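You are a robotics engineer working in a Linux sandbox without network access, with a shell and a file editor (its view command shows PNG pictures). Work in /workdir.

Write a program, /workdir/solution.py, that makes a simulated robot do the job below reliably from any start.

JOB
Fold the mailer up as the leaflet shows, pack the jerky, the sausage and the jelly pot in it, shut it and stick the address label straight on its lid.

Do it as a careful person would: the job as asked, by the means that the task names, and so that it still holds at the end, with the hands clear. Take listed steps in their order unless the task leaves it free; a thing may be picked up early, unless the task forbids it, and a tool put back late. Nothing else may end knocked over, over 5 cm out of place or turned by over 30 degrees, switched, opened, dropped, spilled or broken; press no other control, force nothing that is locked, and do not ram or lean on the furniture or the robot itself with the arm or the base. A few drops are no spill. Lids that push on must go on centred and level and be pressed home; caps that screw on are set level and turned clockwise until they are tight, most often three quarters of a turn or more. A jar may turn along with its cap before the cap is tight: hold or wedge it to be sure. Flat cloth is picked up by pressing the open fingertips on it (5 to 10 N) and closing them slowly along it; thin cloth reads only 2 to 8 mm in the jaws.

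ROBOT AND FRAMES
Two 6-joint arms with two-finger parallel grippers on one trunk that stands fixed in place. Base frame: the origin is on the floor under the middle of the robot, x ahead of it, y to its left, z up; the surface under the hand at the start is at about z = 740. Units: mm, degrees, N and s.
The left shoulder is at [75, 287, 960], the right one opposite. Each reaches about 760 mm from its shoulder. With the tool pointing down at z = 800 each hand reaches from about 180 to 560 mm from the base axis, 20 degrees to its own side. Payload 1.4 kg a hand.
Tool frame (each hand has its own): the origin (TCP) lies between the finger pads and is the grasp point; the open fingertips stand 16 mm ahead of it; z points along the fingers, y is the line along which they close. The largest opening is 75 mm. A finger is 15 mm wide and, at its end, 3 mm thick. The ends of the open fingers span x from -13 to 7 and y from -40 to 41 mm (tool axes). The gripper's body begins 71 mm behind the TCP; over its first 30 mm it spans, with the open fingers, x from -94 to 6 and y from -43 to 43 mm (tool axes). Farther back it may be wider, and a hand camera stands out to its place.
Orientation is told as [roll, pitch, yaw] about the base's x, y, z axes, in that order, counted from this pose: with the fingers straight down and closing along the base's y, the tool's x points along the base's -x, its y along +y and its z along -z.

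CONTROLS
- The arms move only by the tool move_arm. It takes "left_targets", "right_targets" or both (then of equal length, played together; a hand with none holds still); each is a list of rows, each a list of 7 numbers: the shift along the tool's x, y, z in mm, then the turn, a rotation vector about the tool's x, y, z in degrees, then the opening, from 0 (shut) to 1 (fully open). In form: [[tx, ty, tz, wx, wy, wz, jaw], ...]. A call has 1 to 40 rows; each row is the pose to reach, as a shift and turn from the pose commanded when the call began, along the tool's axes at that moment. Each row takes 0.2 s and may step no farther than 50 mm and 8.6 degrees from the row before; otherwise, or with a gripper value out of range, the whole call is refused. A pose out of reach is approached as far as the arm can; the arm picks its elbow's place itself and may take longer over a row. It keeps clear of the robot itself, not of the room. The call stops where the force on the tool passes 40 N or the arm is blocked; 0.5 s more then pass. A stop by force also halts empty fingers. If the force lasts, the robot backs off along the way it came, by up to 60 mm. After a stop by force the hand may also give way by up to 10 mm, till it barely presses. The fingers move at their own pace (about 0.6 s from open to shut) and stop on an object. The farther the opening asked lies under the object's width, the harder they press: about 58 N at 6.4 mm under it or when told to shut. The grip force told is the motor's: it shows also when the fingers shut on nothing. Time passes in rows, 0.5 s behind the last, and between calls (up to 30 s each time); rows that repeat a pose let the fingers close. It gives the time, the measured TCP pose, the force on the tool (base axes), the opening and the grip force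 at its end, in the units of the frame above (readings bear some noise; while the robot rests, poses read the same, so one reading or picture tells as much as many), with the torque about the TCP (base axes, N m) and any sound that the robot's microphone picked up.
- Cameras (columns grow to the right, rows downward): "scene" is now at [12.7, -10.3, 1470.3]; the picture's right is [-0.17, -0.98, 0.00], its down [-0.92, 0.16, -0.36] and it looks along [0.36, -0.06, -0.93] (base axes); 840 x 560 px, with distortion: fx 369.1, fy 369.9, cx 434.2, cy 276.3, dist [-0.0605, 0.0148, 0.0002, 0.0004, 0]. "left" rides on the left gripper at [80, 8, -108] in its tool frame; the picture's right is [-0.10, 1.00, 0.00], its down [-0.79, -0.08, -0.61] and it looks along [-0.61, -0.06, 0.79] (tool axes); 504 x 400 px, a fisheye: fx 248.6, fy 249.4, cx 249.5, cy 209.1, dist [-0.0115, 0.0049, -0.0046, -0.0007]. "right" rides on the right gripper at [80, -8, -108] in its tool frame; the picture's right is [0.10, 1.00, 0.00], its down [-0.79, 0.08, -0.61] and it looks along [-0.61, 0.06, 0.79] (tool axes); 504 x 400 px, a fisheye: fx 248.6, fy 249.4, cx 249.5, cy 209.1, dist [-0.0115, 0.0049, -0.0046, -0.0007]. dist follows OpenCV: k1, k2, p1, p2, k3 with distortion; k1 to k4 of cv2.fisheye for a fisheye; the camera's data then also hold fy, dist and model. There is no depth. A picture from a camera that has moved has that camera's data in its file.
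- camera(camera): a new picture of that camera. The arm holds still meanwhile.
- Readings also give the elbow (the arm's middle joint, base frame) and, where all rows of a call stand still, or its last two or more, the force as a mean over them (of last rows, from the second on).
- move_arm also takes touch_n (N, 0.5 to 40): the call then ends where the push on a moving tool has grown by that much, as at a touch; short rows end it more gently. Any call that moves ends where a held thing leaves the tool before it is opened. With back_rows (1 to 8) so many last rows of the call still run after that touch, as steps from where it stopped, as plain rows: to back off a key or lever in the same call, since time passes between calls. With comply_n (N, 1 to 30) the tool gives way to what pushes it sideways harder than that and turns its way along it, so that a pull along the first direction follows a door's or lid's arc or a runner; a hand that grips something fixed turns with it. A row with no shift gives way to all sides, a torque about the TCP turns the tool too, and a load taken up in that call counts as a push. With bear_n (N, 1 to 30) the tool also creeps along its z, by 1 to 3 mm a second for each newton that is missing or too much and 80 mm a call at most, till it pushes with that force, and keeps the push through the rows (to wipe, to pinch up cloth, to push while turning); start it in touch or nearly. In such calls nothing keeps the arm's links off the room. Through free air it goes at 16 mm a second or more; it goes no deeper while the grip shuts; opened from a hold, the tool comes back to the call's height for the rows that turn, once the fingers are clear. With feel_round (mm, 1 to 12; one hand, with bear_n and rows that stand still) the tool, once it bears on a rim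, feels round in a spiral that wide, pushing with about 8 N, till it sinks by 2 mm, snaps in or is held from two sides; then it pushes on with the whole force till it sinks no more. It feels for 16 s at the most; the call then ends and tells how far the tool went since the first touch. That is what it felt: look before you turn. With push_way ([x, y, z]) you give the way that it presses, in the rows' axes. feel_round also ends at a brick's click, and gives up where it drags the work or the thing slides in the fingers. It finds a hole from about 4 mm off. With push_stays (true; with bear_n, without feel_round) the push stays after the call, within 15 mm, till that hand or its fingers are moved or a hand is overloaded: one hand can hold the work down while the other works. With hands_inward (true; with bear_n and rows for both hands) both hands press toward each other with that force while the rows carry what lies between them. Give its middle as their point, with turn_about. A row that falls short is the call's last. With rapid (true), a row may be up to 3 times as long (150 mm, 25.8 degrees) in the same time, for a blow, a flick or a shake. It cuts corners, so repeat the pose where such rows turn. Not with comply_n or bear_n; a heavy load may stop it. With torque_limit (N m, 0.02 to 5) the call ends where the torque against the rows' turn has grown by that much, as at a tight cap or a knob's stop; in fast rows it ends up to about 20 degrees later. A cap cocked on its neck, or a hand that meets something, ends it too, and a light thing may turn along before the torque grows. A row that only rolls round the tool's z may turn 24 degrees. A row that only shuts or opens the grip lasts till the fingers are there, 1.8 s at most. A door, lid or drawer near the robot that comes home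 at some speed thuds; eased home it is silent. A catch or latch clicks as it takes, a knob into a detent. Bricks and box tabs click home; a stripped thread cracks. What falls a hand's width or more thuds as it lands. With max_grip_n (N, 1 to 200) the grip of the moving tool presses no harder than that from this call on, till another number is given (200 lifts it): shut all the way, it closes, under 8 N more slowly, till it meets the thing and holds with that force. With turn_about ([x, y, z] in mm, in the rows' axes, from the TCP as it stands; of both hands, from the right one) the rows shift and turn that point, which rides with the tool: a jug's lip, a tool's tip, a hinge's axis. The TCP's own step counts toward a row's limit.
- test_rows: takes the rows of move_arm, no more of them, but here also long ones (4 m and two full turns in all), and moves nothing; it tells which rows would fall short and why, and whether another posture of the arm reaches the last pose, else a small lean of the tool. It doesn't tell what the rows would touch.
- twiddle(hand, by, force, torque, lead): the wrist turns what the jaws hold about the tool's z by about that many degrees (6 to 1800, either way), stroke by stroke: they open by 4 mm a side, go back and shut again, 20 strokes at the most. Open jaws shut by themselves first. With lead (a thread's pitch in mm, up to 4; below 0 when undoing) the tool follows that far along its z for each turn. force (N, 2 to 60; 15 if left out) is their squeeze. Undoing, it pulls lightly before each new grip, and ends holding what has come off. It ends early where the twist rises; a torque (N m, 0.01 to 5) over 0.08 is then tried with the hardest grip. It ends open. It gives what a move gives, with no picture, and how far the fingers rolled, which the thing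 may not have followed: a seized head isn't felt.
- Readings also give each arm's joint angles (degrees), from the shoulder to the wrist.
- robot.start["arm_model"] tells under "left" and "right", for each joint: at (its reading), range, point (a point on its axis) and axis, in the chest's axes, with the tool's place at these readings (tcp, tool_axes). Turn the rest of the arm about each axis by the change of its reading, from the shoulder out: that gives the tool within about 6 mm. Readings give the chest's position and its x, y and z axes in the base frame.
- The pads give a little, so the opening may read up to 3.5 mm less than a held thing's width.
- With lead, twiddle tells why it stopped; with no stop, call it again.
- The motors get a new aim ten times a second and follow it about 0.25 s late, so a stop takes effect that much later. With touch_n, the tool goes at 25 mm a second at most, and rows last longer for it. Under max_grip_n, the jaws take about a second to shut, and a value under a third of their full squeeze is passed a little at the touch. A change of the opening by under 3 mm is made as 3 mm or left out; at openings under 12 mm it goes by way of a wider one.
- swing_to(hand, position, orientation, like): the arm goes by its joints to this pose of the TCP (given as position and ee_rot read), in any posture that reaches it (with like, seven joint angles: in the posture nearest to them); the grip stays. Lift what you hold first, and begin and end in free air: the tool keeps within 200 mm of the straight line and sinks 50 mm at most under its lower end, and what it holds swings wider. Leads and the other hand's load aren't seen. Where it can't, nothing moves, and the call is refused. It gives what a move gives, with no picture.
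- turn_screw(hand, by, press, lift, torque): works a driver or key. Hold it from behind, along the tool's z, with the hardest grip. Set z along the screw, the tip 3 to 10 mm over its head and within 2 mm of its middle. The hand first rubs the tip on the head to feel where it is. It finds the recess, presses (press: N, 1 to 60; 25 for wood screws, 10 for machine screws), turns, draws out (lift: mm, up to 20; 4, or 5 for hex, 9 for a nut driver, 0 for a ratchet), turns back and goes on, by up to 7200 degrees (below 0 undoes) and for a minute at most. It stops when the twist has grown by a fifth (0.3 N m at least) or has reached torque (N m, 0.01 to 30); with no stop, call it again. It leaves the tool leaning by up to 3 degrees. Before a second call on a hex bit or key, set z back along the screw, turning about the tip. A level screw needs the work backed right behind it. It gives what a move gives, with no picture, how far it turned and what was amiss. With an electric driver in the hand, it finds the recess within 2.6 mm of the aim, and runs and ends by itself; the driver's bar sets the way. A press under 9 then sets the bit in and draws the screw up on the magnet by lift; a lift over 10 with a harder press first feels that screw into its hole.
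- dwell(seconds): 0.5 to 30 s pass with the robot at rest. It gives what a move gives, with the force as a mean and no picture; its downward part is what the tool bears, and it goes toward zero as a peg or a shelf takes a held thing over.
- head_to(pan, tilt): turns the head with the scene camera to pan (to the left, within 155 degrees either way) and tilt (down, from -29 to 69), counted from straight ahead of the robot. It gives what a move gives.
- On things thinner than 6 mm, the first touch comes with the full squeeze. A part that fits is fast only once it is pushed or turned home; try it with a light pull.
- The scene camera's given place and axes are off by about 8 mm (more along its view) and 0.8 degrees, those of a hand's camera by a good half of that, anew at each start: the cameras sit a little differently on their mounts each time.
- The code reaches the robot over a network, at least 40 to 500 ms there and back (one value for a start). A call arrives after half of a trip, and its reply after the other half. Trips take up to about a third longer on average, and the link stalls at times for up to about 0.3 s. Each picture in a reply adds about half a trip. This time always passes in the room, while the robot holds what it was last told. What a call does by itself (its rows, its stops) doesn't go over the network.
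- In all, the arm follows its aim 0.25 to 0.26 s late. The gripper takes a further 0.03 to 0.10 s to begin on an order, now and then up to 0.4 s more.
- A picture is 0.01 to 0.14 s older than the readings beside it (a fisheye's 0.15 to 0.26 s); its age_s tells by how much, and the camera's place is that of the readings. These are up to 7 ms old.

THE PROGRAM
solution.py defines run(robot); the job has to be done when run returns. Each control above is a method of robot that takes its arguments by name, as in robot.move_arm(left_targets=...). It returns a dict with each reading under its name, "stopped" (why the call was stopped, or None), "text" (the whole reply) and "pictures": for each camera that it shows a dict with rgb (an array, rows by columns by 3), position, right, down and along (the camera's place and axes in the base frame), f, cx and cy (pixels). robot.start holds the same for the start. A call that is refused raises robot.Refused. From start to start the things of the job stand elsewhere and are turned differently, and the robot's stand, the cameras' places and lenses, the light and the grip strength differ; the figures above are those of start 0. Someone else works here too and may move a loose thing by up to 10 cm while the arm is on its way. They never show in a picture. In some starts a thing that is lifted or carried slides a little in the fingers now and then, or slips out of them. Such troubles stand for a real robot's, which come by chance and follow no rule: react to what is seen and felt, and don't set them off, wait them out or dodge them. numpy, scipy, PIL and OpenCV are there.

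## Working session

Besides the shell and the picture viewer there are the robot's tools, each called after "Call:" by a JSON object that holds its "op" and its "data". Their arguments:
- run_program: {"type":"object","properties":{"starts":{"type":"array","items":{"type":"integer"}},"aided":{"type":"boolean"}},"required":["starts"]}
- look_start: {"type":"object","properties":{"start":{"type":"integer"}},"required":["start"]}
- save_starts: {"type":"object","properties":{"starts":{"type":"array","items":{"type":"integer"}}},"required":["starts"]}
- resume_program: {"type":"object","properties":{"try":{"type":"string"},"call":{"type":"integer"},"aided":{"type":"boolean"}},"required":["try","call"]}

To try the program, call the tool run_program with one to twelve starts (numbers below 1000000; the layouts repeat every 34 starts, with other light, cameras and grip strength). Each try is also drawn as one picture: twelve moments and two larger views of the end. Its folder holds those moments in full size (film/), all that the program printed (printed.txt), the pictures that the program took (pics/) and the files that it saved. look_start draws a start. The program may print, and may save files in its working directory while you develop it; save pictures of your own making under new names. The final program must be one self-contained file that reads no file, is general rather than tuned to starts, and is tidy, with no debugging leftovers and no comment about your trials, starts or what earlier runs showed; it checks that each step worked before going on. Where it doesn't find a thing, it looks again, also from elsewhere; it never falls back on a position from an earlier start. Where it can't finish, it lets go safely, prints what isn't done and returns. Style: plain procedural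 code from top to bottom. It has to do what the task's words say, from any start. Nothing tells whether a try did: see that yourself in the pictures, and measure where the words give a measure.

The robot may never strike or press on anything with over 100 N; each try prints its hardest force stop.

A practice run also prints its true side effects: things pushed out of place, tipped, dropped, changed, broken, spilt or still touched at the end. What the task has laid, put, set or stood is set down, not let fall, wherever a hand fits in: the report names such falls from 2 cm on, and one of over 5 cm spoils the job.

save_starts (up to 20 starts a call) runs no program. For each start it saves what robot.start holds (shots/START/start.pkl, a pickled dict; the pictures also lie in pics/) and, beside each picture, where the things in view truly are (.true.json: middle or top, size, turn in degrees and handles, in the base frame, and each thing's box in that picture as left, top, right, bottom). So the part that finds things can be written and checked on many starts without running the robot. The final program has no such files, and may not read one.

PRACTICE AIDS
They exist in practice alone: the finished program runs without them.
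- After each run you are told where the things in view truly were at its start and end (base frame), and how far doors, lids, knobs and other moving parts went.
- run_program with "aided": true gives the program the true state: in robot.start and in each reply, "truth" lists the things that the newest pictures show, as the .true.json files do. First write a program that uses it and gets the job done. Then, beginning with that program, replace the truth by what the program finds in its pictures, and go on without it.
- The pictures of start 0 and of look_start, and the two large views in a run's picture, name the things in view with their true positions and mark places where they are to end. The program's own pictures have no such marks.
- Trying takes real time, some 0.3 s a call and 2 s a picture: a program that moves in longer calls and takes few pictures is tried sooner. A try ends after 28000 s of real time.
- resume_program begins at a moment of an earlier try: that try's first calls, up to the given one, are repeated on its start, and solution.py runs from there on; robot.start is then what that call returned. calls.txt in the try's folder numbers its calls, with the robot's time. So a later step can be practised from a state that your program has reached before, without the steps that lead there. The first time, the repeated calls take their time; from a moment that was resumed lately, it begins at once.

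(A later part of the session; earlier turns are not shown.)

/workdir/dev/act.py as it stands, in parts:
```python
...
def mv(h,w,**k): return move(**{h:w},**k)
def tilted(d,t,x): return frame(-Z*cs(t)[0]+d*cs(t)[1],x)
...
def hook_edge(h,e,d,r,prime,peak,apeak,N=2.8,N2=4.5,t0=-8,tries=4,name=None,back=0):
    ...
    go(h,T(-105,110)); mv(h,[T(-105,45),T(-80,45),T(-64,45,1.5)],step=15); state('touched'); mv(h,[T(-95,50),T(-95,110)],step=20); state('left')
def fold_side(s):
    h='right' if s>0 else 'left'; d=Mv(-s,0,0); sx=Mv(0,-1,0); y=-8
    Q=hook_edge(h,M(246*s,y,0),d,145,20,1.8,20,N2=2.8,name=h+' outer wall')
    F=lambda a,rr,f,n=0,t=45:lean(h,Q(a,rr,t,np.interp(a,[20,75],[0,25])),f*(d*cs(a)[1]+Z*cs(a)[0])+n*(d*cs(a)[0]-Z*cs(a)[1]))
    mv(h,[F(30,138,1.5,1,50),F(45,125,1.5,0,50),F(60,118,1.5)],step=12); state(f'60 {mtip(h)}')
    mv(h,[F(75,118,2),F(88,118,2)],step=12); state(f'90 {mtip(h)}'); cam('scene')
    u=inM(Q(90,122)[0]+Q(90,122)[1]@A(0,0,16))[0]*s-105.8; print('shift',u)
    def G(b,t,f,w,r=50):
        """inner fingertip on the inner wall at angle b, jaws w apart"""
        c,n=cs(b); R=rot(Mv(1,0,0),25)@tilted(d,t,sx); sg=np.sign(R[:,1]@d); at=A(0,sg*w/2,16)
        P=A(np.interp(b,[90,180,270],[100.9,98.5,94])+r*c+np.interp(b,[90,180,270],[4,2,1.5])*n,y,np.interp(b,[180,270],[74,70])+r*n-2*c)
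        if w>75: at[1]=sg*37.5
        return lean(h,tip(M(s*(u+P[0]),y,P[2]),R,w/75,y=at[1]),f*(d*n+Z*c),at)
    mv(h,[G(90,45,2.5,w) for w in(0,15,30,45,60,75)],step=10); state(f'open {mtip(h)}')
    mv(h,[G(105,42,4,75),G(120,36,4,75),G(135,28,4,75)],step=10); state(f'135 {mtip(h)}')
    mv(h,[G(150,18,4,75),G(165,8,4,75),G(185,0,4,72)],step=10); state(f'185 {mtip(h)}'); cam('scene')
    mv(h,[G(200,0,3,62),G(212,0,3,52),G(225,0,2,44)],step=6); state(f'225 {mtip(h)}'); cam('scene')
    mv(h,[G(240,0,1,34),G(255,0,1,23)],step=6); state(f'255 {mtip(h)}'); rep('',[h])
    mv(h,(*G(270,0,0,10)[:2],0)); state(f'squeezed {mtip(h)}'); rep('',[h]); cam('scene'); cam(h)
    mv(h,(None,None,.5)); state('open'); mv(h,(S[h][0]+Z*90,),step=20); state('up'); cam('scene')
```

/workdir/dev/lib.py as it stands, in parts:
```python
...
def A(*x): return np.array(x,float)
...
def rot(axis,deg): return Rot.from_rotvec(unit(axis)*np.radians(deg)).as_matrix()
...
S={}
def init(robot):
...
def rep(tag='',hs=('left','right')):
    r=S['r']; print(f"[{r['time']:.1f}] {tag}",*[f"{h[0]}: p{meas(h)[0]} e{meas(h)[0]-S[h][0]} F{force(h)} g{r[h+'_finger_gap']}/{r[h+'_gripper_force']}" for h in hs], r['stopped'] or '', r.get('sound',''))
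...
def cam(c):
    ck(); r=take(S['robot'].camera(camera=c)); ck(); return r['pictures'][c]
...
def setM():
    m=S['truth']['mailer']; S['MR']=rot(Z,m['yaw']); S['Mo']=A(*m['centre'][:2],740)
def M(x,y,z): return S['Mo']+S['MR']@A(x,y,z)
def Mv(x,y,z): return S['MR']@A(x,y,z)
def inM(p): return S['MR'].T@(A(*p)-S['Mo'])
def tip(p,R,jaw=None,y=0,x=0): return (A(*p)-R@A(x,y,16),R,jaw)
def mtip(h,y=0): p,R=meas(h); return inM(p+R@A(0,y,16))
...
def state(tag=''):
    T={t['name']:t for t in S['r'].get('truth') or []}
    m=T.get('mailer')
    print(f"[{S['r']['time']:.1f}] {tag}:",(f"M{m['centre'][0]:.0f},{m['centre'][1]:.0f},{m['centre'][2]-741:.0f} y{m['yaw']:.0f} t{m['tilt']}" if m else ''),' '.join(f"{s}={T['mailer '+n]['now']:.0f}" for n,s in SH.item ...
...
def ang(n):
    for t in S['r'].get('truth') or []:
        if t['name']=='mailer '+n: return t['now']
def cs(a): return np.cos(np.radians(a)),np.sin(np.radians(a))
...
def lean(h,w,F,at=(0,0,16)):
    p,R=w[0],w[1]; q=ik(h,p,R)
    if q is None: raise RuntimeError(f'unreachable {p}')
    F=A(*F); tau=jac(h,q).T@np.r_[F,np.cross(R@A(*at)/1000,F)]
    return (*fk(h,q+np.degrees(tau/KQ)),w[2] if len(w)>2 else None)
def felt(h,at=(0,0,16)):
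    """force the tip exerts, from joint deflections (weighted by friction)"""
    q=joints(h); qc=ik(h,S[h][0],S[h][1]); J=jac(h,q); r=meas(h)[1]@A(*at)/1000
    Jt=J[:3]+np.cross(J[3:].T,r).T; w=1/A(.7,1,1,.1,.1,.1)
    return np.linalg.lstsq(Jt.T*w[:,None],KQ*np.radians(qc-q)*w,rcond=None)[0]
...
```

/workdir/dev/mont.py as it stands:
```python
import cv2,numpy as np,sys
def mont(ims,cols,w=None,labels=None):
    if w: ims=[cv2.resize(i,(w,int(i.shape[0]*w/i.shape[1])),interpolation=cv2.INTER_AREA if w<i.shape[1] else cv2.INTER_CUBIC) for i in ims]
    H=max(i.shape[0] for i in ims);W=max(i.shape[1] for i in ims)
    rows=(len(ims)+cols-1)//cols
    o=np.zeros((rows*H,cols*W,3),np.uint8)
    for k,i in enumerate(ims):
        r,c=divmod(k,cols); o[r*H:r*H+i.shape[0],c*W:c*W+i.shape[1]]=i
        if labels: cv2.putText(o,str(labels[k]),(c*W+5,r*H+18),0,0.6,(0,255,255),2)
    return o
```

```bash
cd /workdir && python3 dev/v.py -n 4 -k 2 -w 900 -c left
```

```text
/workdir/runs/049_start4 160l 162l 164l 169l
```

View /workdir/dev/a.png

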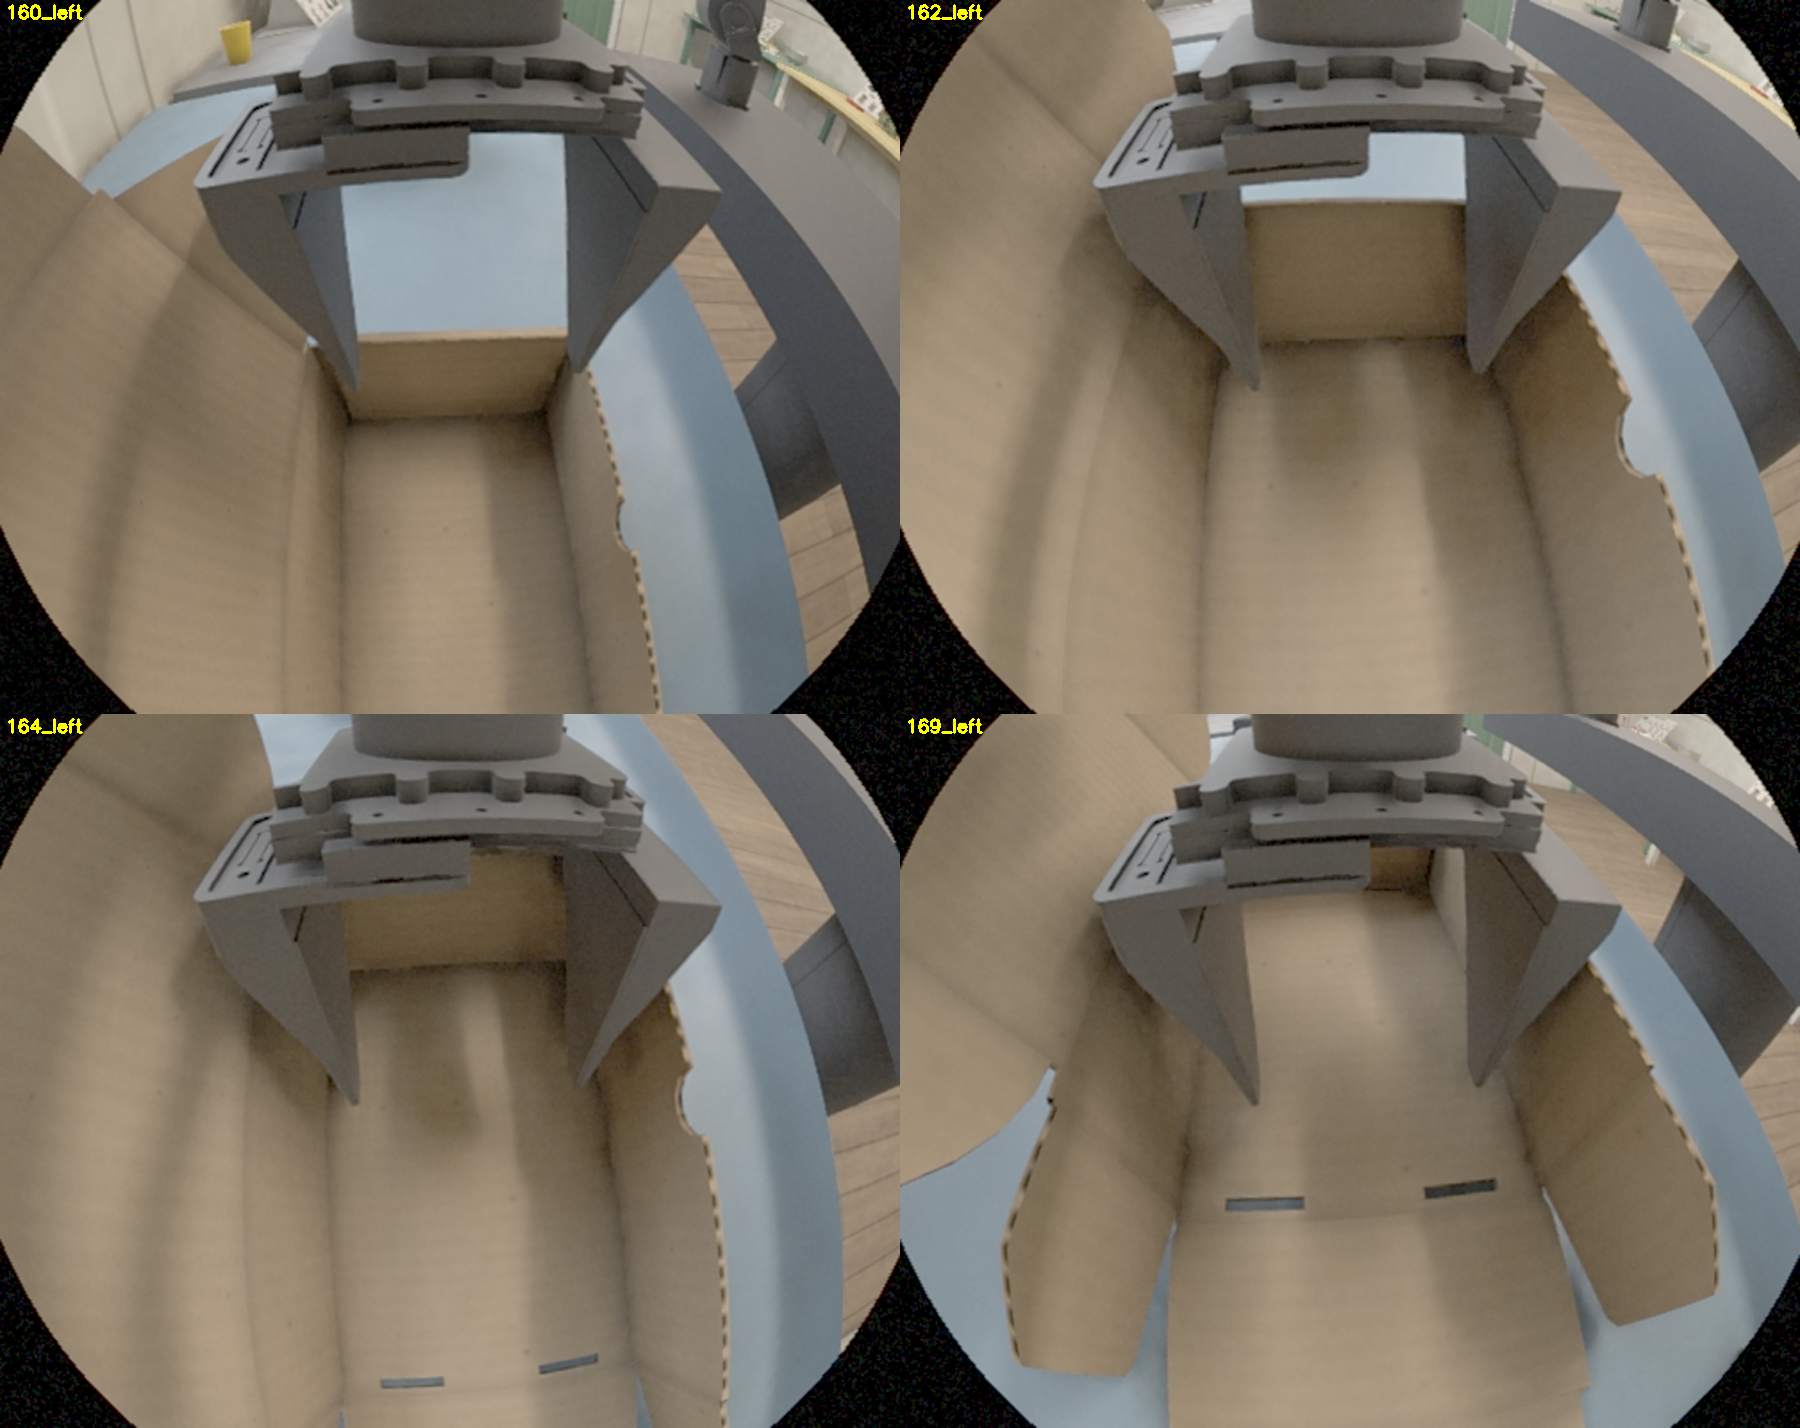

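```bash
cd /workdir && python3 - <<'E'
import cv2,numpy as np
a=cv2.imread('runs/049_start4/pics/162_left.png')[::-1,::-1][170:210,185:335]
b=cv2.imread('runs/049_start4/pics/164_left.png')[::-1,::-1][120:160,185:335]
c=cv2.imread('runs/049_start4/pics/169_left.png')[::-1,::-1][250:290,175:345][:,:150]
im=np.vstack([a,b,c]).astype(float); im=np.clip((im-30)*1.7,0,255).astype(np.uint8)
cv2.imwrite('dev/a.png',cv2.resize(im,None,fx=8,fy=8,interpolation=cv2.INTER_CUBIC))
E
```

```text
(no output)
```

View /workdir/dev/a.png

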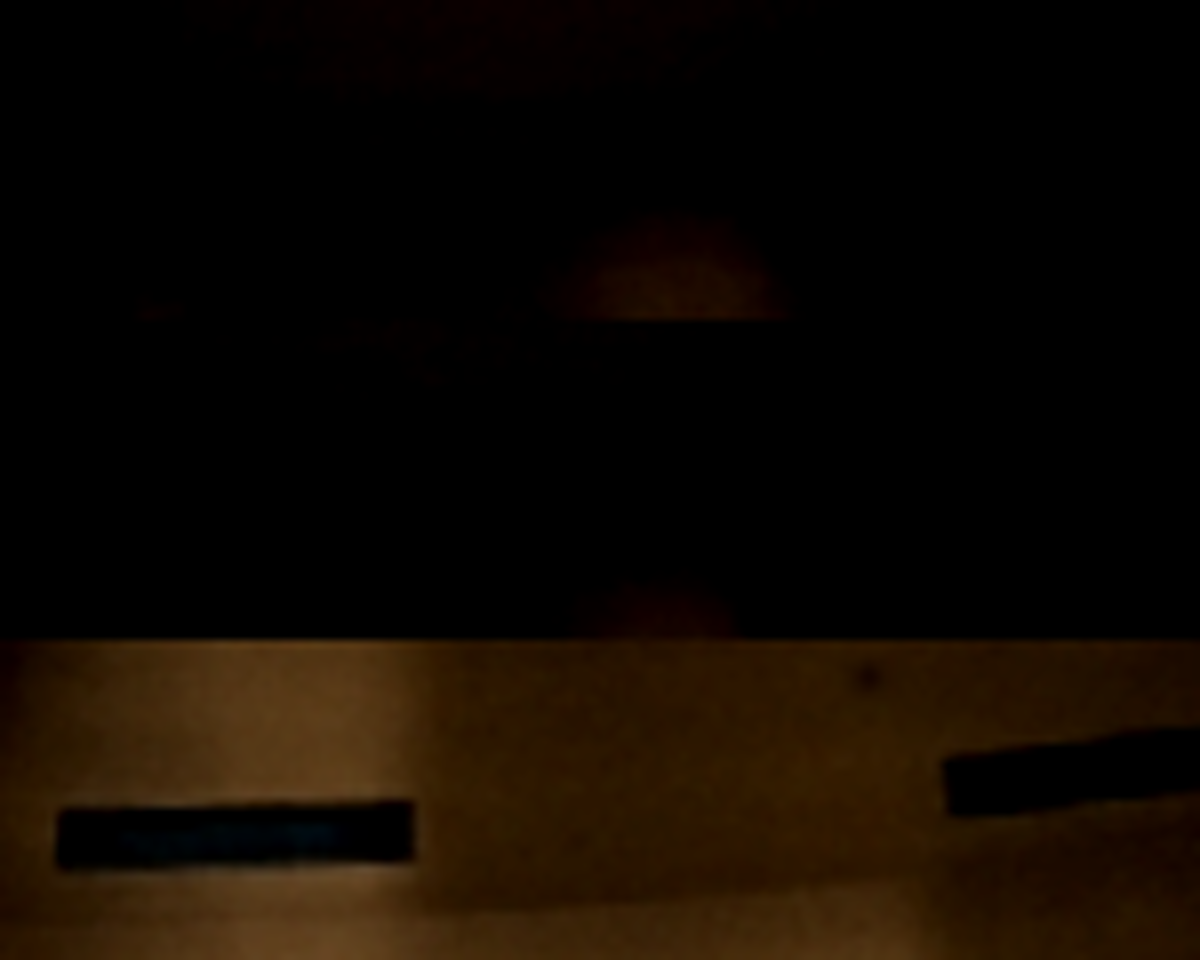

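```bash
cd /workdir && python3 - <<'E'
import cv2,numpy as np
a=cv2.imread('runs/049_start4/pics/162_left.png')[::-1,::-1][175:205,185:335]
b=cv2.imread('runs/049_start4/pics/164_left.png')[::-1,::-1][125:155,185:335]
im=np.vstack([x/np.median(x)*140 for x in(a,b)]); im=np.clip(im,0,255).astype(np.uint8)
cv2.imwrite('dev/a.png',cv2.resize(im,None,fx=7,fy=7,interpolation=cv2.INTER_CUBIC))
E
```

```text
(no output)
```

View /workdir/dev/a.png

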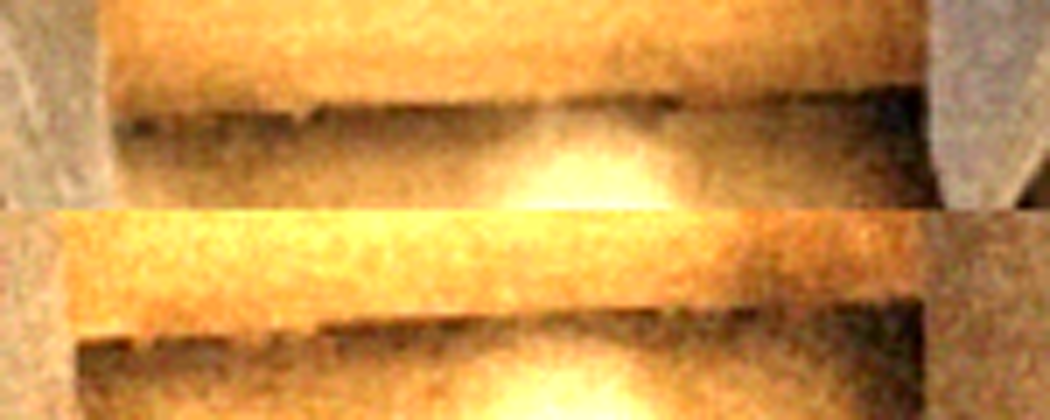

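```bash
cd /workdir && cat > solution.py <<'E'
import sys; sys.path.insert(0,'/workdir/dev')
from act import *
def st(tag): 
    print(tag,[ang('right '+n) for n in('outer wall','wall top','inner wall')],S['r']['right_finger_gap'],S['r']['right_gripper_force'],mtip('right'),felt('right'))
def run(robot):
    init(robot); S['tolerant']=1
    cam('scene'); setM(); h='right'
    R=rot(Mv(1,0,0),25)@tilted(Mv(-1,0,0),0,Mv(0,-1,0))
    T=lambda x,z,j=None,f=(0,0,0):lean(h,tip(M(x,-8,z),R,j),Mv(*f))
    mv(h,[T(100,90,.5),T(100,20)],step=15); st('down')
    mv(h,T(112,20),step=4); st('touch')
    for f in(2,4,6,9):
        mv(h,T(113,20,None,(f,0,-f/2)),step=4); st(f'push {f}')
    mv(h,T(100,20),step=8); st('off')
    for g in(5,10,20):
        mv(h,T(100,25),step=8)
        mv(h,(None,None,0),max_grip_n=g); st(f'grip {g}')
        mv(h,T(100,25,None,(0,0,-12)),step=5); st(f'down')
        mv(h,(None,None,.4)); st('open')
E
```

```text
(no output)
```

Call:
{"op": "resume_program", "data": {"try": "runs/045_start4", "call": 122, "aided": true}}

```text
start 4: the program ran to its end; ended at 358 s after 20 calls; force stops 0; side effects: parcel box is still touched; parcel box right inner is still touched; picture: runs/050_start4/film.png
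truly, at the start (base frame, mm): mailer middle [367.0, 103.0, 741.0], turned -165.0 degrees; jerky middle [301.0, 339.0, 750.0], turned 35.0 degrees; mailer inside top [368.0, 99.0, 743.0], turned -165.0 degrees; sausage middle [457.0, 437.0, 758.0], turned 39.0 degrees; jelly pot middle [333.0, 439.0, 759.0], turned 72.0 degrees; address label middle [386.0, -324.0, 815.0], turned -109.0 degrees; label feeder middle [425.0, -337.0, 777.0], turned -109.0 degrees; mailer front wall middle [343.0, 195.0, 741.0], turned to 0.0 degrees (shut 90.0, open 0.0); mailer left front ear middle [465.0, 226.0, 741.0], turned to -0.0 degrees (shut 90.0, open 0.0); mailer right front ear middle [223.0, 163.0, 741.0], turned to -0.0 degrees (shut 90.0, open 0.0); mailer tuck flap middle [438.0, -169.0, 741.0], turned to -0.0 degrees (shut 90.0, open 0.0); mailer right lid wing middle [304.0, -111.0, 741.0], turned to 0.0 degrees (shut 90.0, open 0.0); mailer left outer wall middle [499.0, 137.0, 741.0], turned to 0.0 degrees (shut 90.0, open 0.0); mailer right outer wall middle [236.0, 69.0, 741.0], turned to -0.0 degrees (shut 90.0, open 0.0); mailer left wall top middle [535.0, 146.0, 741.0], turned to 0.0 degrees (shut 90.0, open 0.0); mailer right wall top middle [200.0, 59.0, 741.0], turned to -0.0 degrees (shut 90.0, open 0.0)
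truly, at the end (base frame, mm): mailer middle [382.0, 101.0, 741.0], turned -89.0 degrees; jerky middle [267.0, 336.0, 750.0], turned 38.0 degrees; mailer inside top [386.0, 101.0, 743.0], turned -89.0 degrees; sausage middle [457.0, 437.0, 758.0], turned 39.0 degrees; jelly pot middle [333.0, 439.0, 759.0], turned 72.0 degrees; address label middle [387.0, -324.0, 815.0], turned -109.0 degrees; mailer right front ear middle [348.0, 3.0, 776.0], turned to 89.6 degrees (shut 90.0, open 0.0); mailer right outer wall middle [384.0, 0.0, 776.0], turned to 89.8 degrees (shut 90.0, open 0.0); mailer right inner wall middle [384.0, 7.0, 778.0], turned to 106.0 degrees (shut 90.0, open 0.0); mailer right wall top middle [384.0, 4.0, 811.0], turned to 74.1 degrees (shut 90.0, open 0.0); mailer front wall middle [319.0, 100.0, 776.0], turned to 87.3 degrees (shut 90.0, open 0.0); mailer left outer wall middle [380.0, 237.0, 742.0], turned to 0.0 degrees (shut 90.0, open 0.0); mailer back wall middle [448.0, 102.0, 776.0], turned to 83.3 degrees (shut 90.0, open 0.0); mailer left front ear middle [311.0, 224.0, 774.0], turned to -13.3 degrees (shut 90.0, open 0.0); mailer left back ear middle [452.0, 227.0, 774.0], turned to -14.7 degrees (shut 90.0, open 0.0); mailer left wall top middle [379.0, 275.0, 742.0], turned to 0.1 degrees (shut 90.0, open 0.0)
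truly, parts that move: mailer front wall turns from 90 (shut) to 0 (open) degrees: 0 at the start, 0 to 87.5 on the way, 87.3 at the end; mailer left front ear turns from 90 (shut) to 0 (open) degrees: -0 at the start, -13.3 to -0 on the way, -13.3 at the end; mailer right front ear turns from 90 (shut) to 0 (open) degrees: -0 at the start, -0 to 89.6 on the way, 89.6 at the end; mailer tuck flap turns from 90 (shut) to 0 (open) degrees: -0 at the start, -0 to -0 on the way, -0 at the end; mailer right lid wing turns from 90 (shut) to 0 (open) degrees: 0 at the start, 0 to 29.9 on the way, 29.9 at the end; mailer left outer wall turns from 90 (shut) to 0 (open) degrees: 0 at the start, 0 to 0.1 on the way, 0 at the end; mailer right outer wall turns from 90 (shut) to 0 (open) degrees: -0 at the start, -0 to 89.9 on the way, 89.8 at the end; mailer left wall top turns from 90 (shut) to 0 (open) degrees: 0 at the start, 0 to 0.1 on the way, 0.1 at the end
checkpoint 320.6_1270_1234.pkl 320.6_1270_1234.pkl
down [89.9, 69.3, 109.4] 37.6 0.1 [100.9  -6.9  22. ] [-0.1  0.3 -0.8]
touch [89.9, 69.3, 109.4] 37.6 0.0 [114.4  -8.8  17.4] [-0.4  0.2  0.9]
push 2 [89.9, 69.3, 109.4] 37.6 1.0 [116.6  -9.3  16. ] [-0.7 -2.1  0.7]
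push 4 [89.9, 69.3, 109.4] 38.0 2.1 [117.6  -9.4  16.1] [-0.7 -4.  -0.1]
push 6 [89.9, 69.3, 109.5] 38.0 3.6 [119.4 -10.2  14.9] [-0.8 -5.9 -0.9]
push 9 [89.9, 70.8, 109.2] 38.3 3.6 [124.6 -10.6  14.3] [-0.8 -8.3 -2.5]
off [89.9, 71.2, 107.9] 37.6 0.1 [105.5  -9.   18.3] [-0.4  0.1  0.6]
grip 5 [89.9, 71.5, 108.6] 8.9 16.1 [104.2  -9.   21.6] [-0.5  0.1  1.3]
down [89.9, 71.6, 108.5] 8.9 16.8 [105.2 -10.7  19.9] [ -0.5  -0.1 -10.4]
open [89.9, 72.2, 107.9] 30.0 0.0 [115.3 -24.    4.1] [-0.8 -0.4 -4.9]
grip 10 [89.9, 72.6, 107.6] 8.6 30.8 [104.6  -8.8  20.2] [-0.8  0.1  2. ]
down [89.9, 72.5, 107.6] 8.6 31.2 [104.8 -10.7  19.1] [-0.9 -0.2 -9.6]
open [89.9, 73.4, 106.7] 29.7 0.2 [115.6 -22.7   4.1] [-1.1 -0.3 -4.7]
grip 20 [89.9, 73.8, 106.4] 8.9 22.9 [105.1 -10.   19.9] [-0.6 -0.1  2.3]
down [89.9, 73.8, 106.4] 8.9 22.9 [105.6 -11.6  18.2] [-0.9 -0.4 -9.2]
open [89.8, 74.1, 106.0] 29.7 0.1 [115.5 -22.3   4. ] [-1.4 -0.4 -4.4]
```

```bash
cd /workdir && tail -16 runs/050_start4/calls.txt | tr '\n' ';'; cat > solution.py <<'E'
import sys; sys.path.insert(0,'/workdir/dev')
from act import *
def st(tag): 
    print(tag,[ang('right '+n) for n in('outer wall','wall top','inner wall')],ang('back wall'),ang('front wall'),S['r']['right_finger_gap'],S['r']['right_gripper_force'],mtip('right'),felt('right'))
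def run(robot):
    init(robot); S['tolerant']=1
    cam('scene'); setM(); h='right'
    R=rot(Mv(1,0,0),25)@tilted(Mv(-1,0,0),0,Mv(0,-1,0))
    T=lambda x,z,j=None,f=(0,0,0):lean(h,tip(M(x,-8,z),R,j),Mv(*f))
    mv(h,[T(100,20),T(100,90),T(97,90,0),T(97,76)],step=15,max_grip_n=200); st('up')
    for f in(3,6,10,15,20,25):
        mv(h,T(97,75,None,(0,0,-f)),step=4); st(f'push {f}')
    mv(h,T(97,90)); st('off')
E
```

```text
127 327.8 s move_arm;128 329.4 s move_arm;129 331.5 s move_arm;130 334.5 s move_arm;131 335.3 s move_arm;132 338.1 s move_arm;133 341.0 s move_arm;134 342.0 s move_arm;135 344.1 s move_arm;136 346.4 s move_arm;137 349.2 s move_arm;138 350.2 s move_arm;139 352.3 s move_arm;140 354.1 s move_arm;141 357.0 s move_arm;142 358.0 s move_arm;
```

Call:
{"op": "resume_program", "data": {"try": "runs/050_start4", "call": 130, "aided": true}}

```text
start 4: the program ran to its end; ended at 348 s after 9 calls; force stops 0; side effects: parcel box is still touched; picture: runs/051_start4/film.png
truly, at the start (base frame, mm): mailer middle [367.0, 103.0, 741.0], turned -165.0 degrees; jerky middle [301.0, 339.0, 750.0], turned 35.0 degrees; mailer inside top [368.0, 99.0, 743.0], turned -165.0 degrees; sausage middle [457.0, 437.0, 758.0], turned 39.0 degrees; jelly pot middle [333.0, 439.0, 759.0], turned 72.0 degrees; address label middle [386.0, -324.0, 815.0], turned -109.0 degrees; label feeder middle [425.0, -337.0, 777.0], turned -109.0 degrees; mailer front wall middle [343.0, 195.0, 741.0], turned to 0.0 degrees (shut 90.0, open 0.0); mailer left front ear middle [465.0, 226.0, 741.0], turned to -0.0 degrees (shut 90.0, open 0.0); mailer right front ear middle [223.0, 163.0, 741.0], turned to -0.0 degrees (shut 90.0, open 0.0); mailer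 tuck flap middle [438.0, -169.0, 741.0], turned to -0.0 degrees (shut 90.0, open 0.0); mailer right lid wing middle [304.0, -111.0, 741.0], turned to 0.0 degrees (shut 90.0, open 0.0); mailer left outer wall middle [499.0, 137.0, 741.0], turned to 0.0 degrees (shut 90.0, open 0.0); mailer right outer wall middle [236.0, 69.0, 741.0], turned to -0.0 degrees (shut 90.0, open 0.0); mailer left wall top middle [535.0, 146.0, 741.0], turned to 0.0 degrees (shut 90.0, open 0.0); mailer right wall top middle [200.0, 59.0, 741.0], turned to -0.0 degrees (shut 90.0, open 0.0)
truly, at the end (base frame, mm): mailer middle [382.0, 101.0, 741.0], turned -89.0 degrees; jerky middle [267.0, 336.0, 750.0], turned 38.0 degrees; mailer inside top [386.0, 102.0, 743.0], turned -89.0 degrees; sausage middle [457.0, 437.0, 758.0], turned 39.0 degrees; jelly pot middle [333.0, 439.0, 759.0], turned 72.0 degrees; address label middle [387.0, -324.0, 815.0], turned -109.0 degrees; mailer right wall top middle [384.0, 4.0, 811.0], turned to 89.5 degrees (shut 90.0, open 0.0); mailer right inner wall middle [384.0, 8.0, 777.0], turned to 89.9 degrees (shut 90.0, open 0.0); mailer right outer wall middle [384.0, 0.0, 776.0], turned to 89.6 degrees (shut 90.0, open 0.0); mailer right front ear middle [349.0, 3.0, 776.0], turned to 89.5 degrees (shut 90.0, open 0.0); mailer front wall middle [320.0, 100.0, 776.0], turned to 88.0 degrees (shut 90.0, open 0.0); mailer back wall middle [445.0, 103.0, 776.0], turned to 87.8 degrees (shut 90.0, open 0.0); mailer left outer wall middle [380.0, 237.0, 742.0], turned to 0.0 degrees (shut 90.0, open 0.0); mailer left front ear middle [311.0, 225.0, 774.0], turned to -13.3 degrees (shut 90.0, open 0.0); mailer right lid wing middle [465.0, -9.0, 870.0],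 turned to 29.9 degrees (shut 90.0, open 0.0); mailer left back ear middle [450.0, 227.0, 774.0], turned to -14.7 degrees (shut 90.0, open 0.0)
truly, parts that move: mailer front wall turns from 90 (shut) to 0 (open) degrees: 0 at the start, 0 to 88 on the way, 88 at the end; mailer left front ear turns from 90 (shut) to 0 (open) degrees: -0 at the start, -13.3 to -0 on the way, -13.3 at the end; mailer right front ear turns from 90 (shut) to 0 (open) degrees: -0 at the start, -0 to 90 on the way, 89.5 at the end; mailer tuck flap turns from 90 (shut) to 0 (open) degrees: -0 at the start, -0 to -0 on the way, -0 at the end; mailer right lid wing turns from 90 (shut) to 0 (open) degrees: 0 at the start, 0 to 29.9 on the way, 29.9 at the end; mailer left outer wall turns from 90 (shut) to 0 (open) degrees: 0 at the start, 0 to 0.1 on the way, 0 at the end; mailer right outer wall turns from 90 (shut) to 0 (open) degrees: -0 at the start, -0 to 90.4 on the way, 89.6 at the end; mailer left wall top turns from 90 (shut) to 0 (open) degrees: 0 at the start, 0 to 0.1 on the way, 0.1 at the end
checkpoint 334.5_1267_1141.pkl 334.5_1267_1141.pkl
up [89.8, 71.2, 107.9] 83.2 87.3 0.0 34.4 [100.   -6.   78.9] [-0.3 -0.  -0.7]
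push 3 [89.9, 72.1, 107.1] 83.2 87.3 0.0 34.7 [101.8  -7.8  74.5] [ 0.   0.2 -2.9]
push 6 [89.9, 74.4, 104.8] 83.3 87.3 0.0 34.5 [101.3  -8.6  74.2] [-0.   0.1 -5.7]
   * heard click, click
push 10 [89.9, 80.1, 99.2] 83.7 87.8 0.0 34.0 [101.2  -9.1  72.8] [-0.2 -0.  -9.2]
push 15 [90.3, 80.5, 98.8] 87.8 88.0 0.0 34.7 [101.2  -9.3  71.9] [ -0.4  -0.1 -13.9]
push 20 [90.4, 85.1, 95.2] 87.8 88.0 0.0 34.9 [102.6 -10.3  70.6] [ -0.3  -0.2 -18.6]
push 25 [90.3, 90.5, 89.9] 87.8 88.0 0.0 34.9 [105.1 -12.   68.1] [ -0.7  -0.3 -22.8]
off [89.6, 89.5, 89.9] 87.8 88.0 0.0 34.5 [100.5  -7.7  85.7] [-1.3 -0.5  2.2]
```

```bash
cd /workdir
python3 - <<'E'
s=open('/workdir/dev/act.py').read()
i=s.index("def fold_side(s):")
s=s[:i]+'''def raise_side(s):
    h='right' if s>0 else 'left'; d=Mv(-s,0,0); sx=Mv(0,-1,0); y=-8
    Q=hook_edge(h,M(246*s,y,0),d,145,20,1.8,20,N2=2.8,name=h+' outer wall')
    F=lambda a,rr,f,n=0,t=45:lean(h,Q(a,rr,t,np.interp(a,[20,75],[0,25])),f*(d*cs(a)[1]+Z*cs(a)[0])+n*(d*cs(a)[0]-Z*cs(a)[1]))
    mv(h,[F(30,138,1.5,1,50),F(45,125,1.5,0,50),F(60,118,1.5)],step=12); state(f'60 {mtip(h)}')
    mv(h,[F(75,118,2),F(88,118,2)],step=12); state(f'90 {mtip(h)}'); cam('scene')
    S['u']=inM(Q(90,122)[0]+Q(90,122)[1]@A(0,0,16))[0]*s-105.8; print('shift',S['u'])
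def roll_side(s,first=0):
    h='right' if s>0 else 'left'; d=Mv(-s,0,0); sx=Mv(0,-1,0); u=S.get('u',-2)
    def G(b,t,f,w,r=50):
        """inner fingertip on the inner wall at angle b, jaws w apart"""
        c,n=cs(b); R=rot(Mv(1,0,0),np.interp(b,[150,225],[25,45]))@tilted(d,t,sx); sg=np.sign(R[:,1]@d); at=A(0,sg*w/2,16)
        y=np.interp(b,[150,225],[-8,15])
        P=A(np.interp(b,[90,180,270],[100.9,98.5,94])+r*c+np.interp(b,[90,180,270],[4,2,1.5])*n,y,np.interp(b,[180,270],[74,70])+r*n-2*c)
        return lean(h,tip(M(s*(u+P[0]),y,P[2]),R,w/75,y=at[1]),f*(d*n+Z*c),at)
    if first<1:
        mv(h,[G(90,45,2.5,w) for w in(0,15,30,45,60,75)],step=10); state(f'open {mtip(h)}')
        mv(h,[G(105,42,4,75),G(120,36,4,75),G(135,28,4,75)],step=10); state(f'135 {mtip(h)}')
    mv(h,[G(150,18,4,75),G(165,8,4,75),G(185,0,4,72)],step=10); state(f'185 {mtip(h)}'); cam('scene')
    mv(h,[G(200,0,3,62),G(212,0,3,52),G(225,0,2,44)],step=6); state(f'225 {mtip(h)}'); cam('scene')
    mv(h,[G(240,0,1,34),G(250,0,1,28)],step=6); state(f'250 {mtip(h)}'); rep('',[h])
    R=rot(Mv(1,0,0),45)@tilted(d,0,sx)
    T=lambda z,f,j:lean(h,tip(M(s*(u+97.5),22,z),R,j/75),-f*Z,A(8,0,-71))
    mv(h,T(18,5,28),step=5); state(f'palm {mtip(h)} {felt(h,(8,0,-71))}'); cam(h)
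    for k in range(3):
        mv(h,(None,None,0)); state(f'squeezed {mtip(h)}'); rep('',[h])
        mv(h,T(18,18,0),step=5); state(f'pushed {mtip(h)} {felt(h,(8,0,-71))}')
        r=mv(h,(None,None,.25)); state(f'eased {mtip(h)} {felt(h,(8,0,-71))}'); rep('',[h])
        if 'heard' in r: break
    mv(h,T(18,25,20),step=5); state(f'home {mtip(h)} {felt(h,(8,0,-71))}')
    mv(h,T(25,0,35),step=8); mv(h,(S[h][0]+Z*90,),step=20); state('up'); cam('scene')
'''
open('/workdir/dev/act.py','w').write(s)
E
cat > solution.py <<'E'
import sys; sys.path.insert(0,'/workdir/dev')
from act import *
def run(robot):
    init(robot); S['tolerant']=1
    roll_side(1,1)
E
head -8 runs/047_start4/printed.txt | cut -c1-330
```

```text
checkpoint 315.2_1270_1164.pkl 315.2_1269_1164.pkl
[315.2] : M383,105,0 y-89 t0 F=88 B=84 lfe=-13 rfe=92 lbe=-15 rbe=92 Ro=90 Rt=87 Ri=77
   * stopped in row 1 (right hand) the held thing left the tool; the commanded pose is now the measured one
   stopped: stopped in row 1 (right hand): the held thing left the tool; the commanded pose is now the measured one
[316.7] 0.22: M383,105,1 y-89 t0 F=88 B=83 lfe=-13 rfe=92 lbe=-15 rbe=92 Ro=90 Rt=73 Ri=98
['time: 316.7', 'right_position: [370.8, 6.5, 785.5]', 'right_ee_rot: [-1.5, -25.2, 0.5]', 'right_wrist_force: [-0.4, 0.1, 0.4]', 'right_mean force: [-1.47, -0.76, 5.72]', 'right_moment: [0.09, -0.06, 0.01]', 'right_finger_gap: 15.5', 'right_gripper_force: 7.9', 'stopped in row 1 (right hand): the held thing left the tool; the c
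   * stopped in row 1 (right hand) the held thing left the tool; the commanded pose is now the measured one
   stopped: stopped in row 1 (right hand): the held thing left the tool; the commanded pose is now the measured one
```

Call:
{"op": "resume_program", "data": {"try": "runs/045_start4", "call": 111, "aided": true}}

```text
start 4: the program ran to its end; ended at 338 s after 20 calls; force stops 0; side effects: parcel box is still touched; picture: runs/052_start4/film.png
truly, at the start (base frame, mm): mailer middle [367.0, 103.0, 741.0], turned -165.0 degrees; jerky middle [301.0, 339.0, 750.0], turned 35.0 degrees; mailer inside top [368.0, 99.0, 743.0], turned -165.0 degrees; sausage middle [457.0, 437.0, 758.0], turned 39.0 degrees; jelly pot middle [333.0, 439.0, 759.0], turned 72.0 degrees; address label middle [386.0, -324.0, 815.0], turned -109.0 degrees; label feeder middle [425.0, -337.0, 777.0], turned -109.0 degrees; mailer front wall middle [343.0, 195.0, 741.0], turned to 0.0 degrees (shut 90.0, open 0.0); mailer left front ear middle [465.0, 226.0, 741.0], turned to -0.0 degrees (shut 90.0, open 0.0); mailer right front ear middle [223.0, 163.0, 741.0], turned to -0.0 degrees (shut 90.0, open 0.0); mailer tuck flap middle [438.0, -169.0, 741.0], turned to -0.0 degrees (shut 90.0, open 0.0); mailer right lid wing middle [304.0, -111.0, 741.0], turned to 0.0 degrees (shut 90.0, open 0.0); mailer left outer wall middle [499.0, 137.0, 741.0], turned to 0.0 degrees (shut 90.0, open 0.0); mailer right outer wall middle [236.0, 69.0, 741.0], turned to -0.0 degrees (shut 90.0, open 0.0); mailer left wall top middle [535.0, 146.0, 741.0], turned to 0.0 degrees (shut 90.0, open 0.0); mailer right wall top middle [200.0, 59.0, 741.0], turned to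 -0.0 degrees (shut 90.0, open 0.0)
truly, at the end (base frame, mm): mailer middle [383.0, 105.0, 741.0], turned -89.0 degrees; jerky middle [267.0, 336.0, 750.0], turned 38.0 degrees; mailer inside top [387.0, 105.0, 743.0], turned -89.0 degrees; sausage middle [457.0, 437.0, 758.0], turned 39.0 degrees; jelly pot middle [333.0, 439.0, 759.0], turned 72.0 degrees; address label middle [387.0, -324.0, 815.0], turned -109.0 degrees; mailer right wall top middle [385.0, 7.0, 812.0], turned to 69.4 degrees (shut 90.0, open 0.0); mailer front wall middle [320.0, 104.0, 776.0], turned to 87.0 degrees (shut 90.0, open 0.0); mailer right inner wall middle [385.0, 11.0, 779.0], turned to 109.1 degrees (shut 90.0, open 0.0); mailer right lid wing middle [476.0, -5.0, 868.0], turned to 29.9 degrees (shut 90.0, open 0.0); mailer right outer wall middle [385.0, 4.0, 776.0], turned to 89.9 degrees (shut 90.0, open 0.0); mailer back wall middle [449.0, 106.0, 776.0], turned to 83.2 degrees (shut 90.0, open 0.0); mailer right back ear middle [423.0, 8.0, 778.0], turned to 89.6 degrees (shut 90.0, open 0.0); mailer left outer wall middle [381.0, 240.0, 742.0], turned to 0.0 degrees (shut 90.0, open 0.0); mailer right front ear middle [349.0, 7.0, 776.0], turned to 89.6 degrees (shut 90.0, open 0.0); mailer left front ear middle [311.0, 228.0, 774.0], turned to -13.3 degrees (shut 90.0, open 0.0)
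truly, parts that move: mailer front wall turns from 90 (shut) to 0 (open) degrees: 0 at the start, 0 to 92.2 on the way, 87 at the end; mailer left front ear turns from 90 (shut) to 0 (open) degrees: -0 at the start, -13.3 to -0 on the way, -13.3 at the end; mailer right front ear turns from 90 (shut) to 0 (open) degrees: -0 at the start, -13.3 to 154.3 on the way, 89.6 at the end; mailer tuck flap turns from 90 (shut) to 0 (open) degrees: -0 at the start, -1.4 to 4.9 on the way, -1.4 at the end; mailer right lid wing turns from 90 (shut) to 0 (open) degrees: 0 at the start, 0 to 56.2 on the way, 29.9 at the end; mailer left outer wall turns from 90 (shut) to 0 (open) degrees: 0 at the start, 0 to 0 on the way, 0 at the end; mailer right outer wall turns from 90 (shut) to 0 (open) degrees: -0 at the start, -0 to 90.4 on the way, 89.9 at the end; mailer left wall top turns from 90 (shut) to 0 (open) degrees: 0 at the start, 0 to 0.1 on the way, 0.1 at the end
checkpoint 309.7_1270_1220.pkl 309.7_1269_1219.pkl
[311.6] 185 [89.6 -9.3 63.4]: M383,104,0 y-89 t0 F=88 B=83 lfe=-13 rfe=92 lbe=-15 rbe=99 Ro=90 Rt=78 Ri=25
[314.0] 225 [87.8 13.4 35.8]: M383,104,0 y-89 t0 F=88 B=83 lfe=-13 rfe=92 lbe=-15 rbe=89 Ro=88 Rt=84 Ri=55
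[315.7] 250 [93.7 17.1 28.9]: M383,105,0 y-89 t0 F=88 B=84 lfe=-13 rfe=91 lbe=-15 rbe=91 Ro=90 Rt=88 Ri=70
[315.7]  r: p[390.3  11.8 780.1] e[3.9 3.4 8.3] F[-1.2  0.7  3.4] g28.4/0.6  
[317.3] palm [94.  17.9 17.8] [ 0.7 -0.3 -5.8]: M383,105,0 y-89 t0 F=88 B=84 lfe=-13 rfe=91 lbe=-15 rbe=90 Ro=89 Rt=90 Ri=71
[319.3] squeezed [101.5  17.3  18.8]: M383,105,0 y-89 t0 F=88 B=83 lfe=-13 rfe=90 lbe=-15 rbe=90 Ro=90 Rt=71 Ri=109
[319.3]  r: p[391.    3.8 770.3] e[ 7.4  6.2 18.3] F[-5.8 -6.7  9.5] g8.6/46.5  
[322.5] pushed [103.2  17.   17.3] [  1.7   0.8 -19.9]: M383,105,0 y-89 t0 F=88 B=83 lfe=-13 rfe=90 lbe=-15 rbe=90 Ro=90 Rt=71 Ri=109
[323.5] eased [99.2 17.4 17.7] [  1.6   0.8 -19.9]: M383,105,0 y-89 t0 F=87 B=83 lfe=-13 rfe=90 lbe=-15 rbe=90 Ro=90 Rt=70 Ri=109
[323.5]  r: p[391.    6.1 769.2] e[40.3 42.8 56.7] F[-3.9 -0.9 20.9] g18.5/0.3  
[324.6] squeezed [102.9  17.4  17.7]: M383,105,0 y-89 t0 F=87 B=83 lfe=-13 rfe=90 lbe=-15 rbe=90 Ro=90 Rt=70 Ri=110
[324.6]  r: p[391.1   2.5 769.2] e[40.4 39.2 56.7] F[-2.8 -1.8 20.9] g8.6/50.4  
[325.4] pushed [102.9  17.4  17.7] [  1.8   1.4 -20.3]: M383,105,0 y-89 t0 F=87 B=83 lfe=-13 rfe=90 lbe=-15 rbe=90 Ro=90 Rt=70 Ri=110
[326.4] eased [98.9 18.3 18.1] [  1.2   0.8 -19.7]: M383,105,0 y-89 t0 F=87 B=83 lfe=-13 rfe=90 lbe=-15 rbe=90 Ro=90 Rt=70 Ri=109
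[326.4]  r: p[391.8   6.4 769.5] e[41.1 43.1 57. ] F[-3.3 -0.1 21. ] g18.5/0.1  
[327.4] squeezed [102.7  18.3  18. ]: M383,105,0 y-89 t0 F=87 B=83 lfe=-13 rfe=90 lbe=-15 rbe=90 Ro=90 Rt=70 Ri=110
[327.4]  r: p[391.8   2.7 769.4] e[41.1 39.4 56.9] F[-4.1 -2.6 21.2] g8.6/51.0  
[328.3] pushed [102.7  18.3  18. ] [  1.    1.2 -20.5]: M383,105,0 y-89 t0 F=87 B=83 lfe=-13 rfe=90 lbe=-15 rbe=90 Ro=90 Rt=70 Ri=110
[329.3] eased [98.8 18.5 18.3] [  0.9   0.8 -19.8]: M383,105,0 y-89 t0 F=87 B=83 lfe=-13 rfe=90 lbe=-15 rbe=90 Ro=90 Rt=70 Ri=109
[329.3]  r: p[391.9   6.5 769.6] e[41.2 43.2 57.1] F[-4.2 -0.4 20.7] g18.5/0.1  
[331.4] home [101.2  16.9  16. ] [  0.7   0.6 -26.5]: M383,105,0 y-89 t0 F=87 B=83 lfe=-13 rfe=90 lbe=-15 rbe=90 Ro=90 Rt=70 Ri=109
[337.3] up: M383,105,0 y-89 t0 F=87 B=83 lfe=-13 rfe=90 rbe=90 Ro=90 Rt=69 Ri=109 rw=30
```

```bash
cd /workdir && python3 dev/v.py -n 1 -c right -w 900; python3 dev/mont.py 2>/dev/null; cat dev/mont.py | head -20; ls runs/052_start4/film
```

```text
/workdir/runs/052_start4 149r
import cv2,numpy as np,sys
def mont(ims,cols,w=None,labels=None):
    if w: ims=[cv2.resize(i,(w,int(i.shape[0]*w/i.shape[1])),interpolation=cv2.INTER_AREA if w<i.shape[1] else cv2.INTER_CUBIC) for i in ims]
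    H=max(i.shape[0] for i in ims);W=max(i.shape[1] for i in ims)
    rows=(len(ims)+cols-1)//cols
    o=np.zeros((rows*H,cols*W,3),np.uint8)
    for k,i in enumerate(ims):
        r,c=divmod(k,cols); o[r*H:r*H+i.shape[0],c*W:c*W+i.shape[1]]=i
        if labels: cv2.putText(o,str(labels[k]),(c*W+5,r*H+18),0,0.6,(0,255,255),2)
    return o
00_76s.png
01_87s.png
02_104s.png
03_119s.png
04_158s.png
05_178s.png
06_209s.png
07_234s.png
08_270s.png
09_302s.png
10_331s.png
11_338s.png
```

View /workdir/dev/a.png

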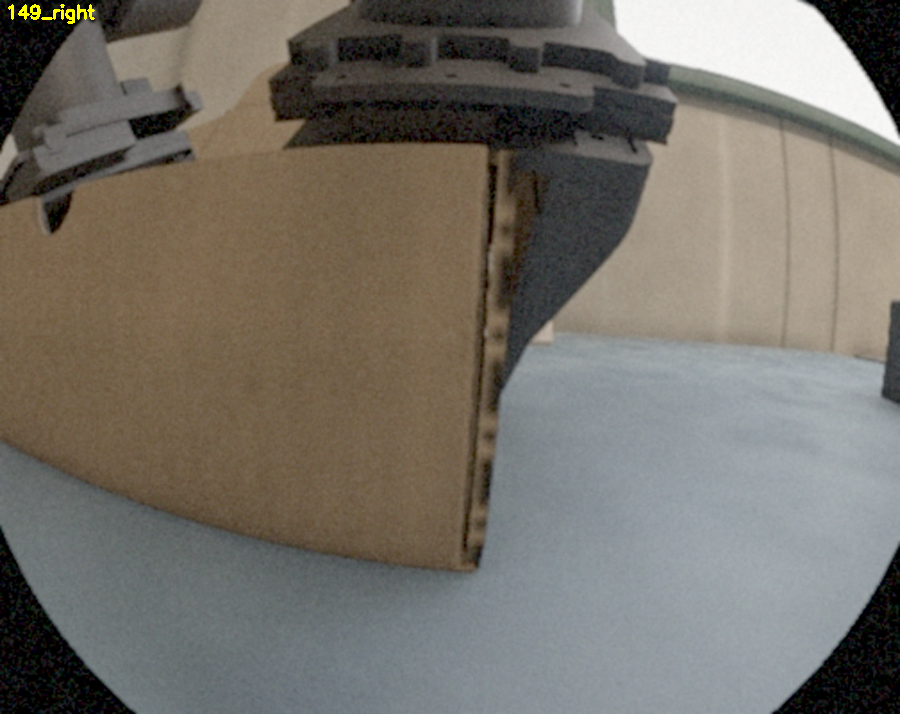

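```bash
cd /workdir && python3 - <<'E'
s=open('/workdir/dev/act.py').read()
i=s.index("    R=rot(Mv(1,0,0),45)@tilted(d,0,sx)\n")
s=s[:i].replace("y=np.interp(b,[150,225],[-8,15])","y=np.interp(b,[150,225],[-8,30])")+'''    R=rot(Mv(1,0,0),45)@tilted(d,0,sx)
    T=lambda z,f,j,g=0:lean(h,lean(h,tip(M(s*(u+97.5+max(j-10,0)/2*(g>0)),35,z),R,j/75),-f*Z,A(8,0,-65)),-g*d)
    def st(tag): print(tag,[ang(h+' '+n) for n in('outer wall','wall top','inner wall')],ang('back wall'),ang('front wall'),S['r'][h+'_finger_gap'],S['r'][h+'_gripper_force'],mtip(h),felt(h,(8,0,-65)))
    mv(h,T(18,5,28),step=5); st('palm')
    mv(h,(None,None,0)); st('squeezed'); cam(h)
    mv(h,T(18,15,0,5),step=6); st('pushed')
    mv(h,T(18,15,20,5)); st('eased')
    mv(h,T(18,15,20,8)); st('eased')
    mv(h,T(18,25,20,5),step=5); st('home')
    mv(h,T(25,0,35),step=8); mv(h,(S[h][0]+Z*90,),step=20); state('up'); cam('scene')
'''
open('/workdir/dev/act.py','w').write(s)
E
```

```text
(no output)
```

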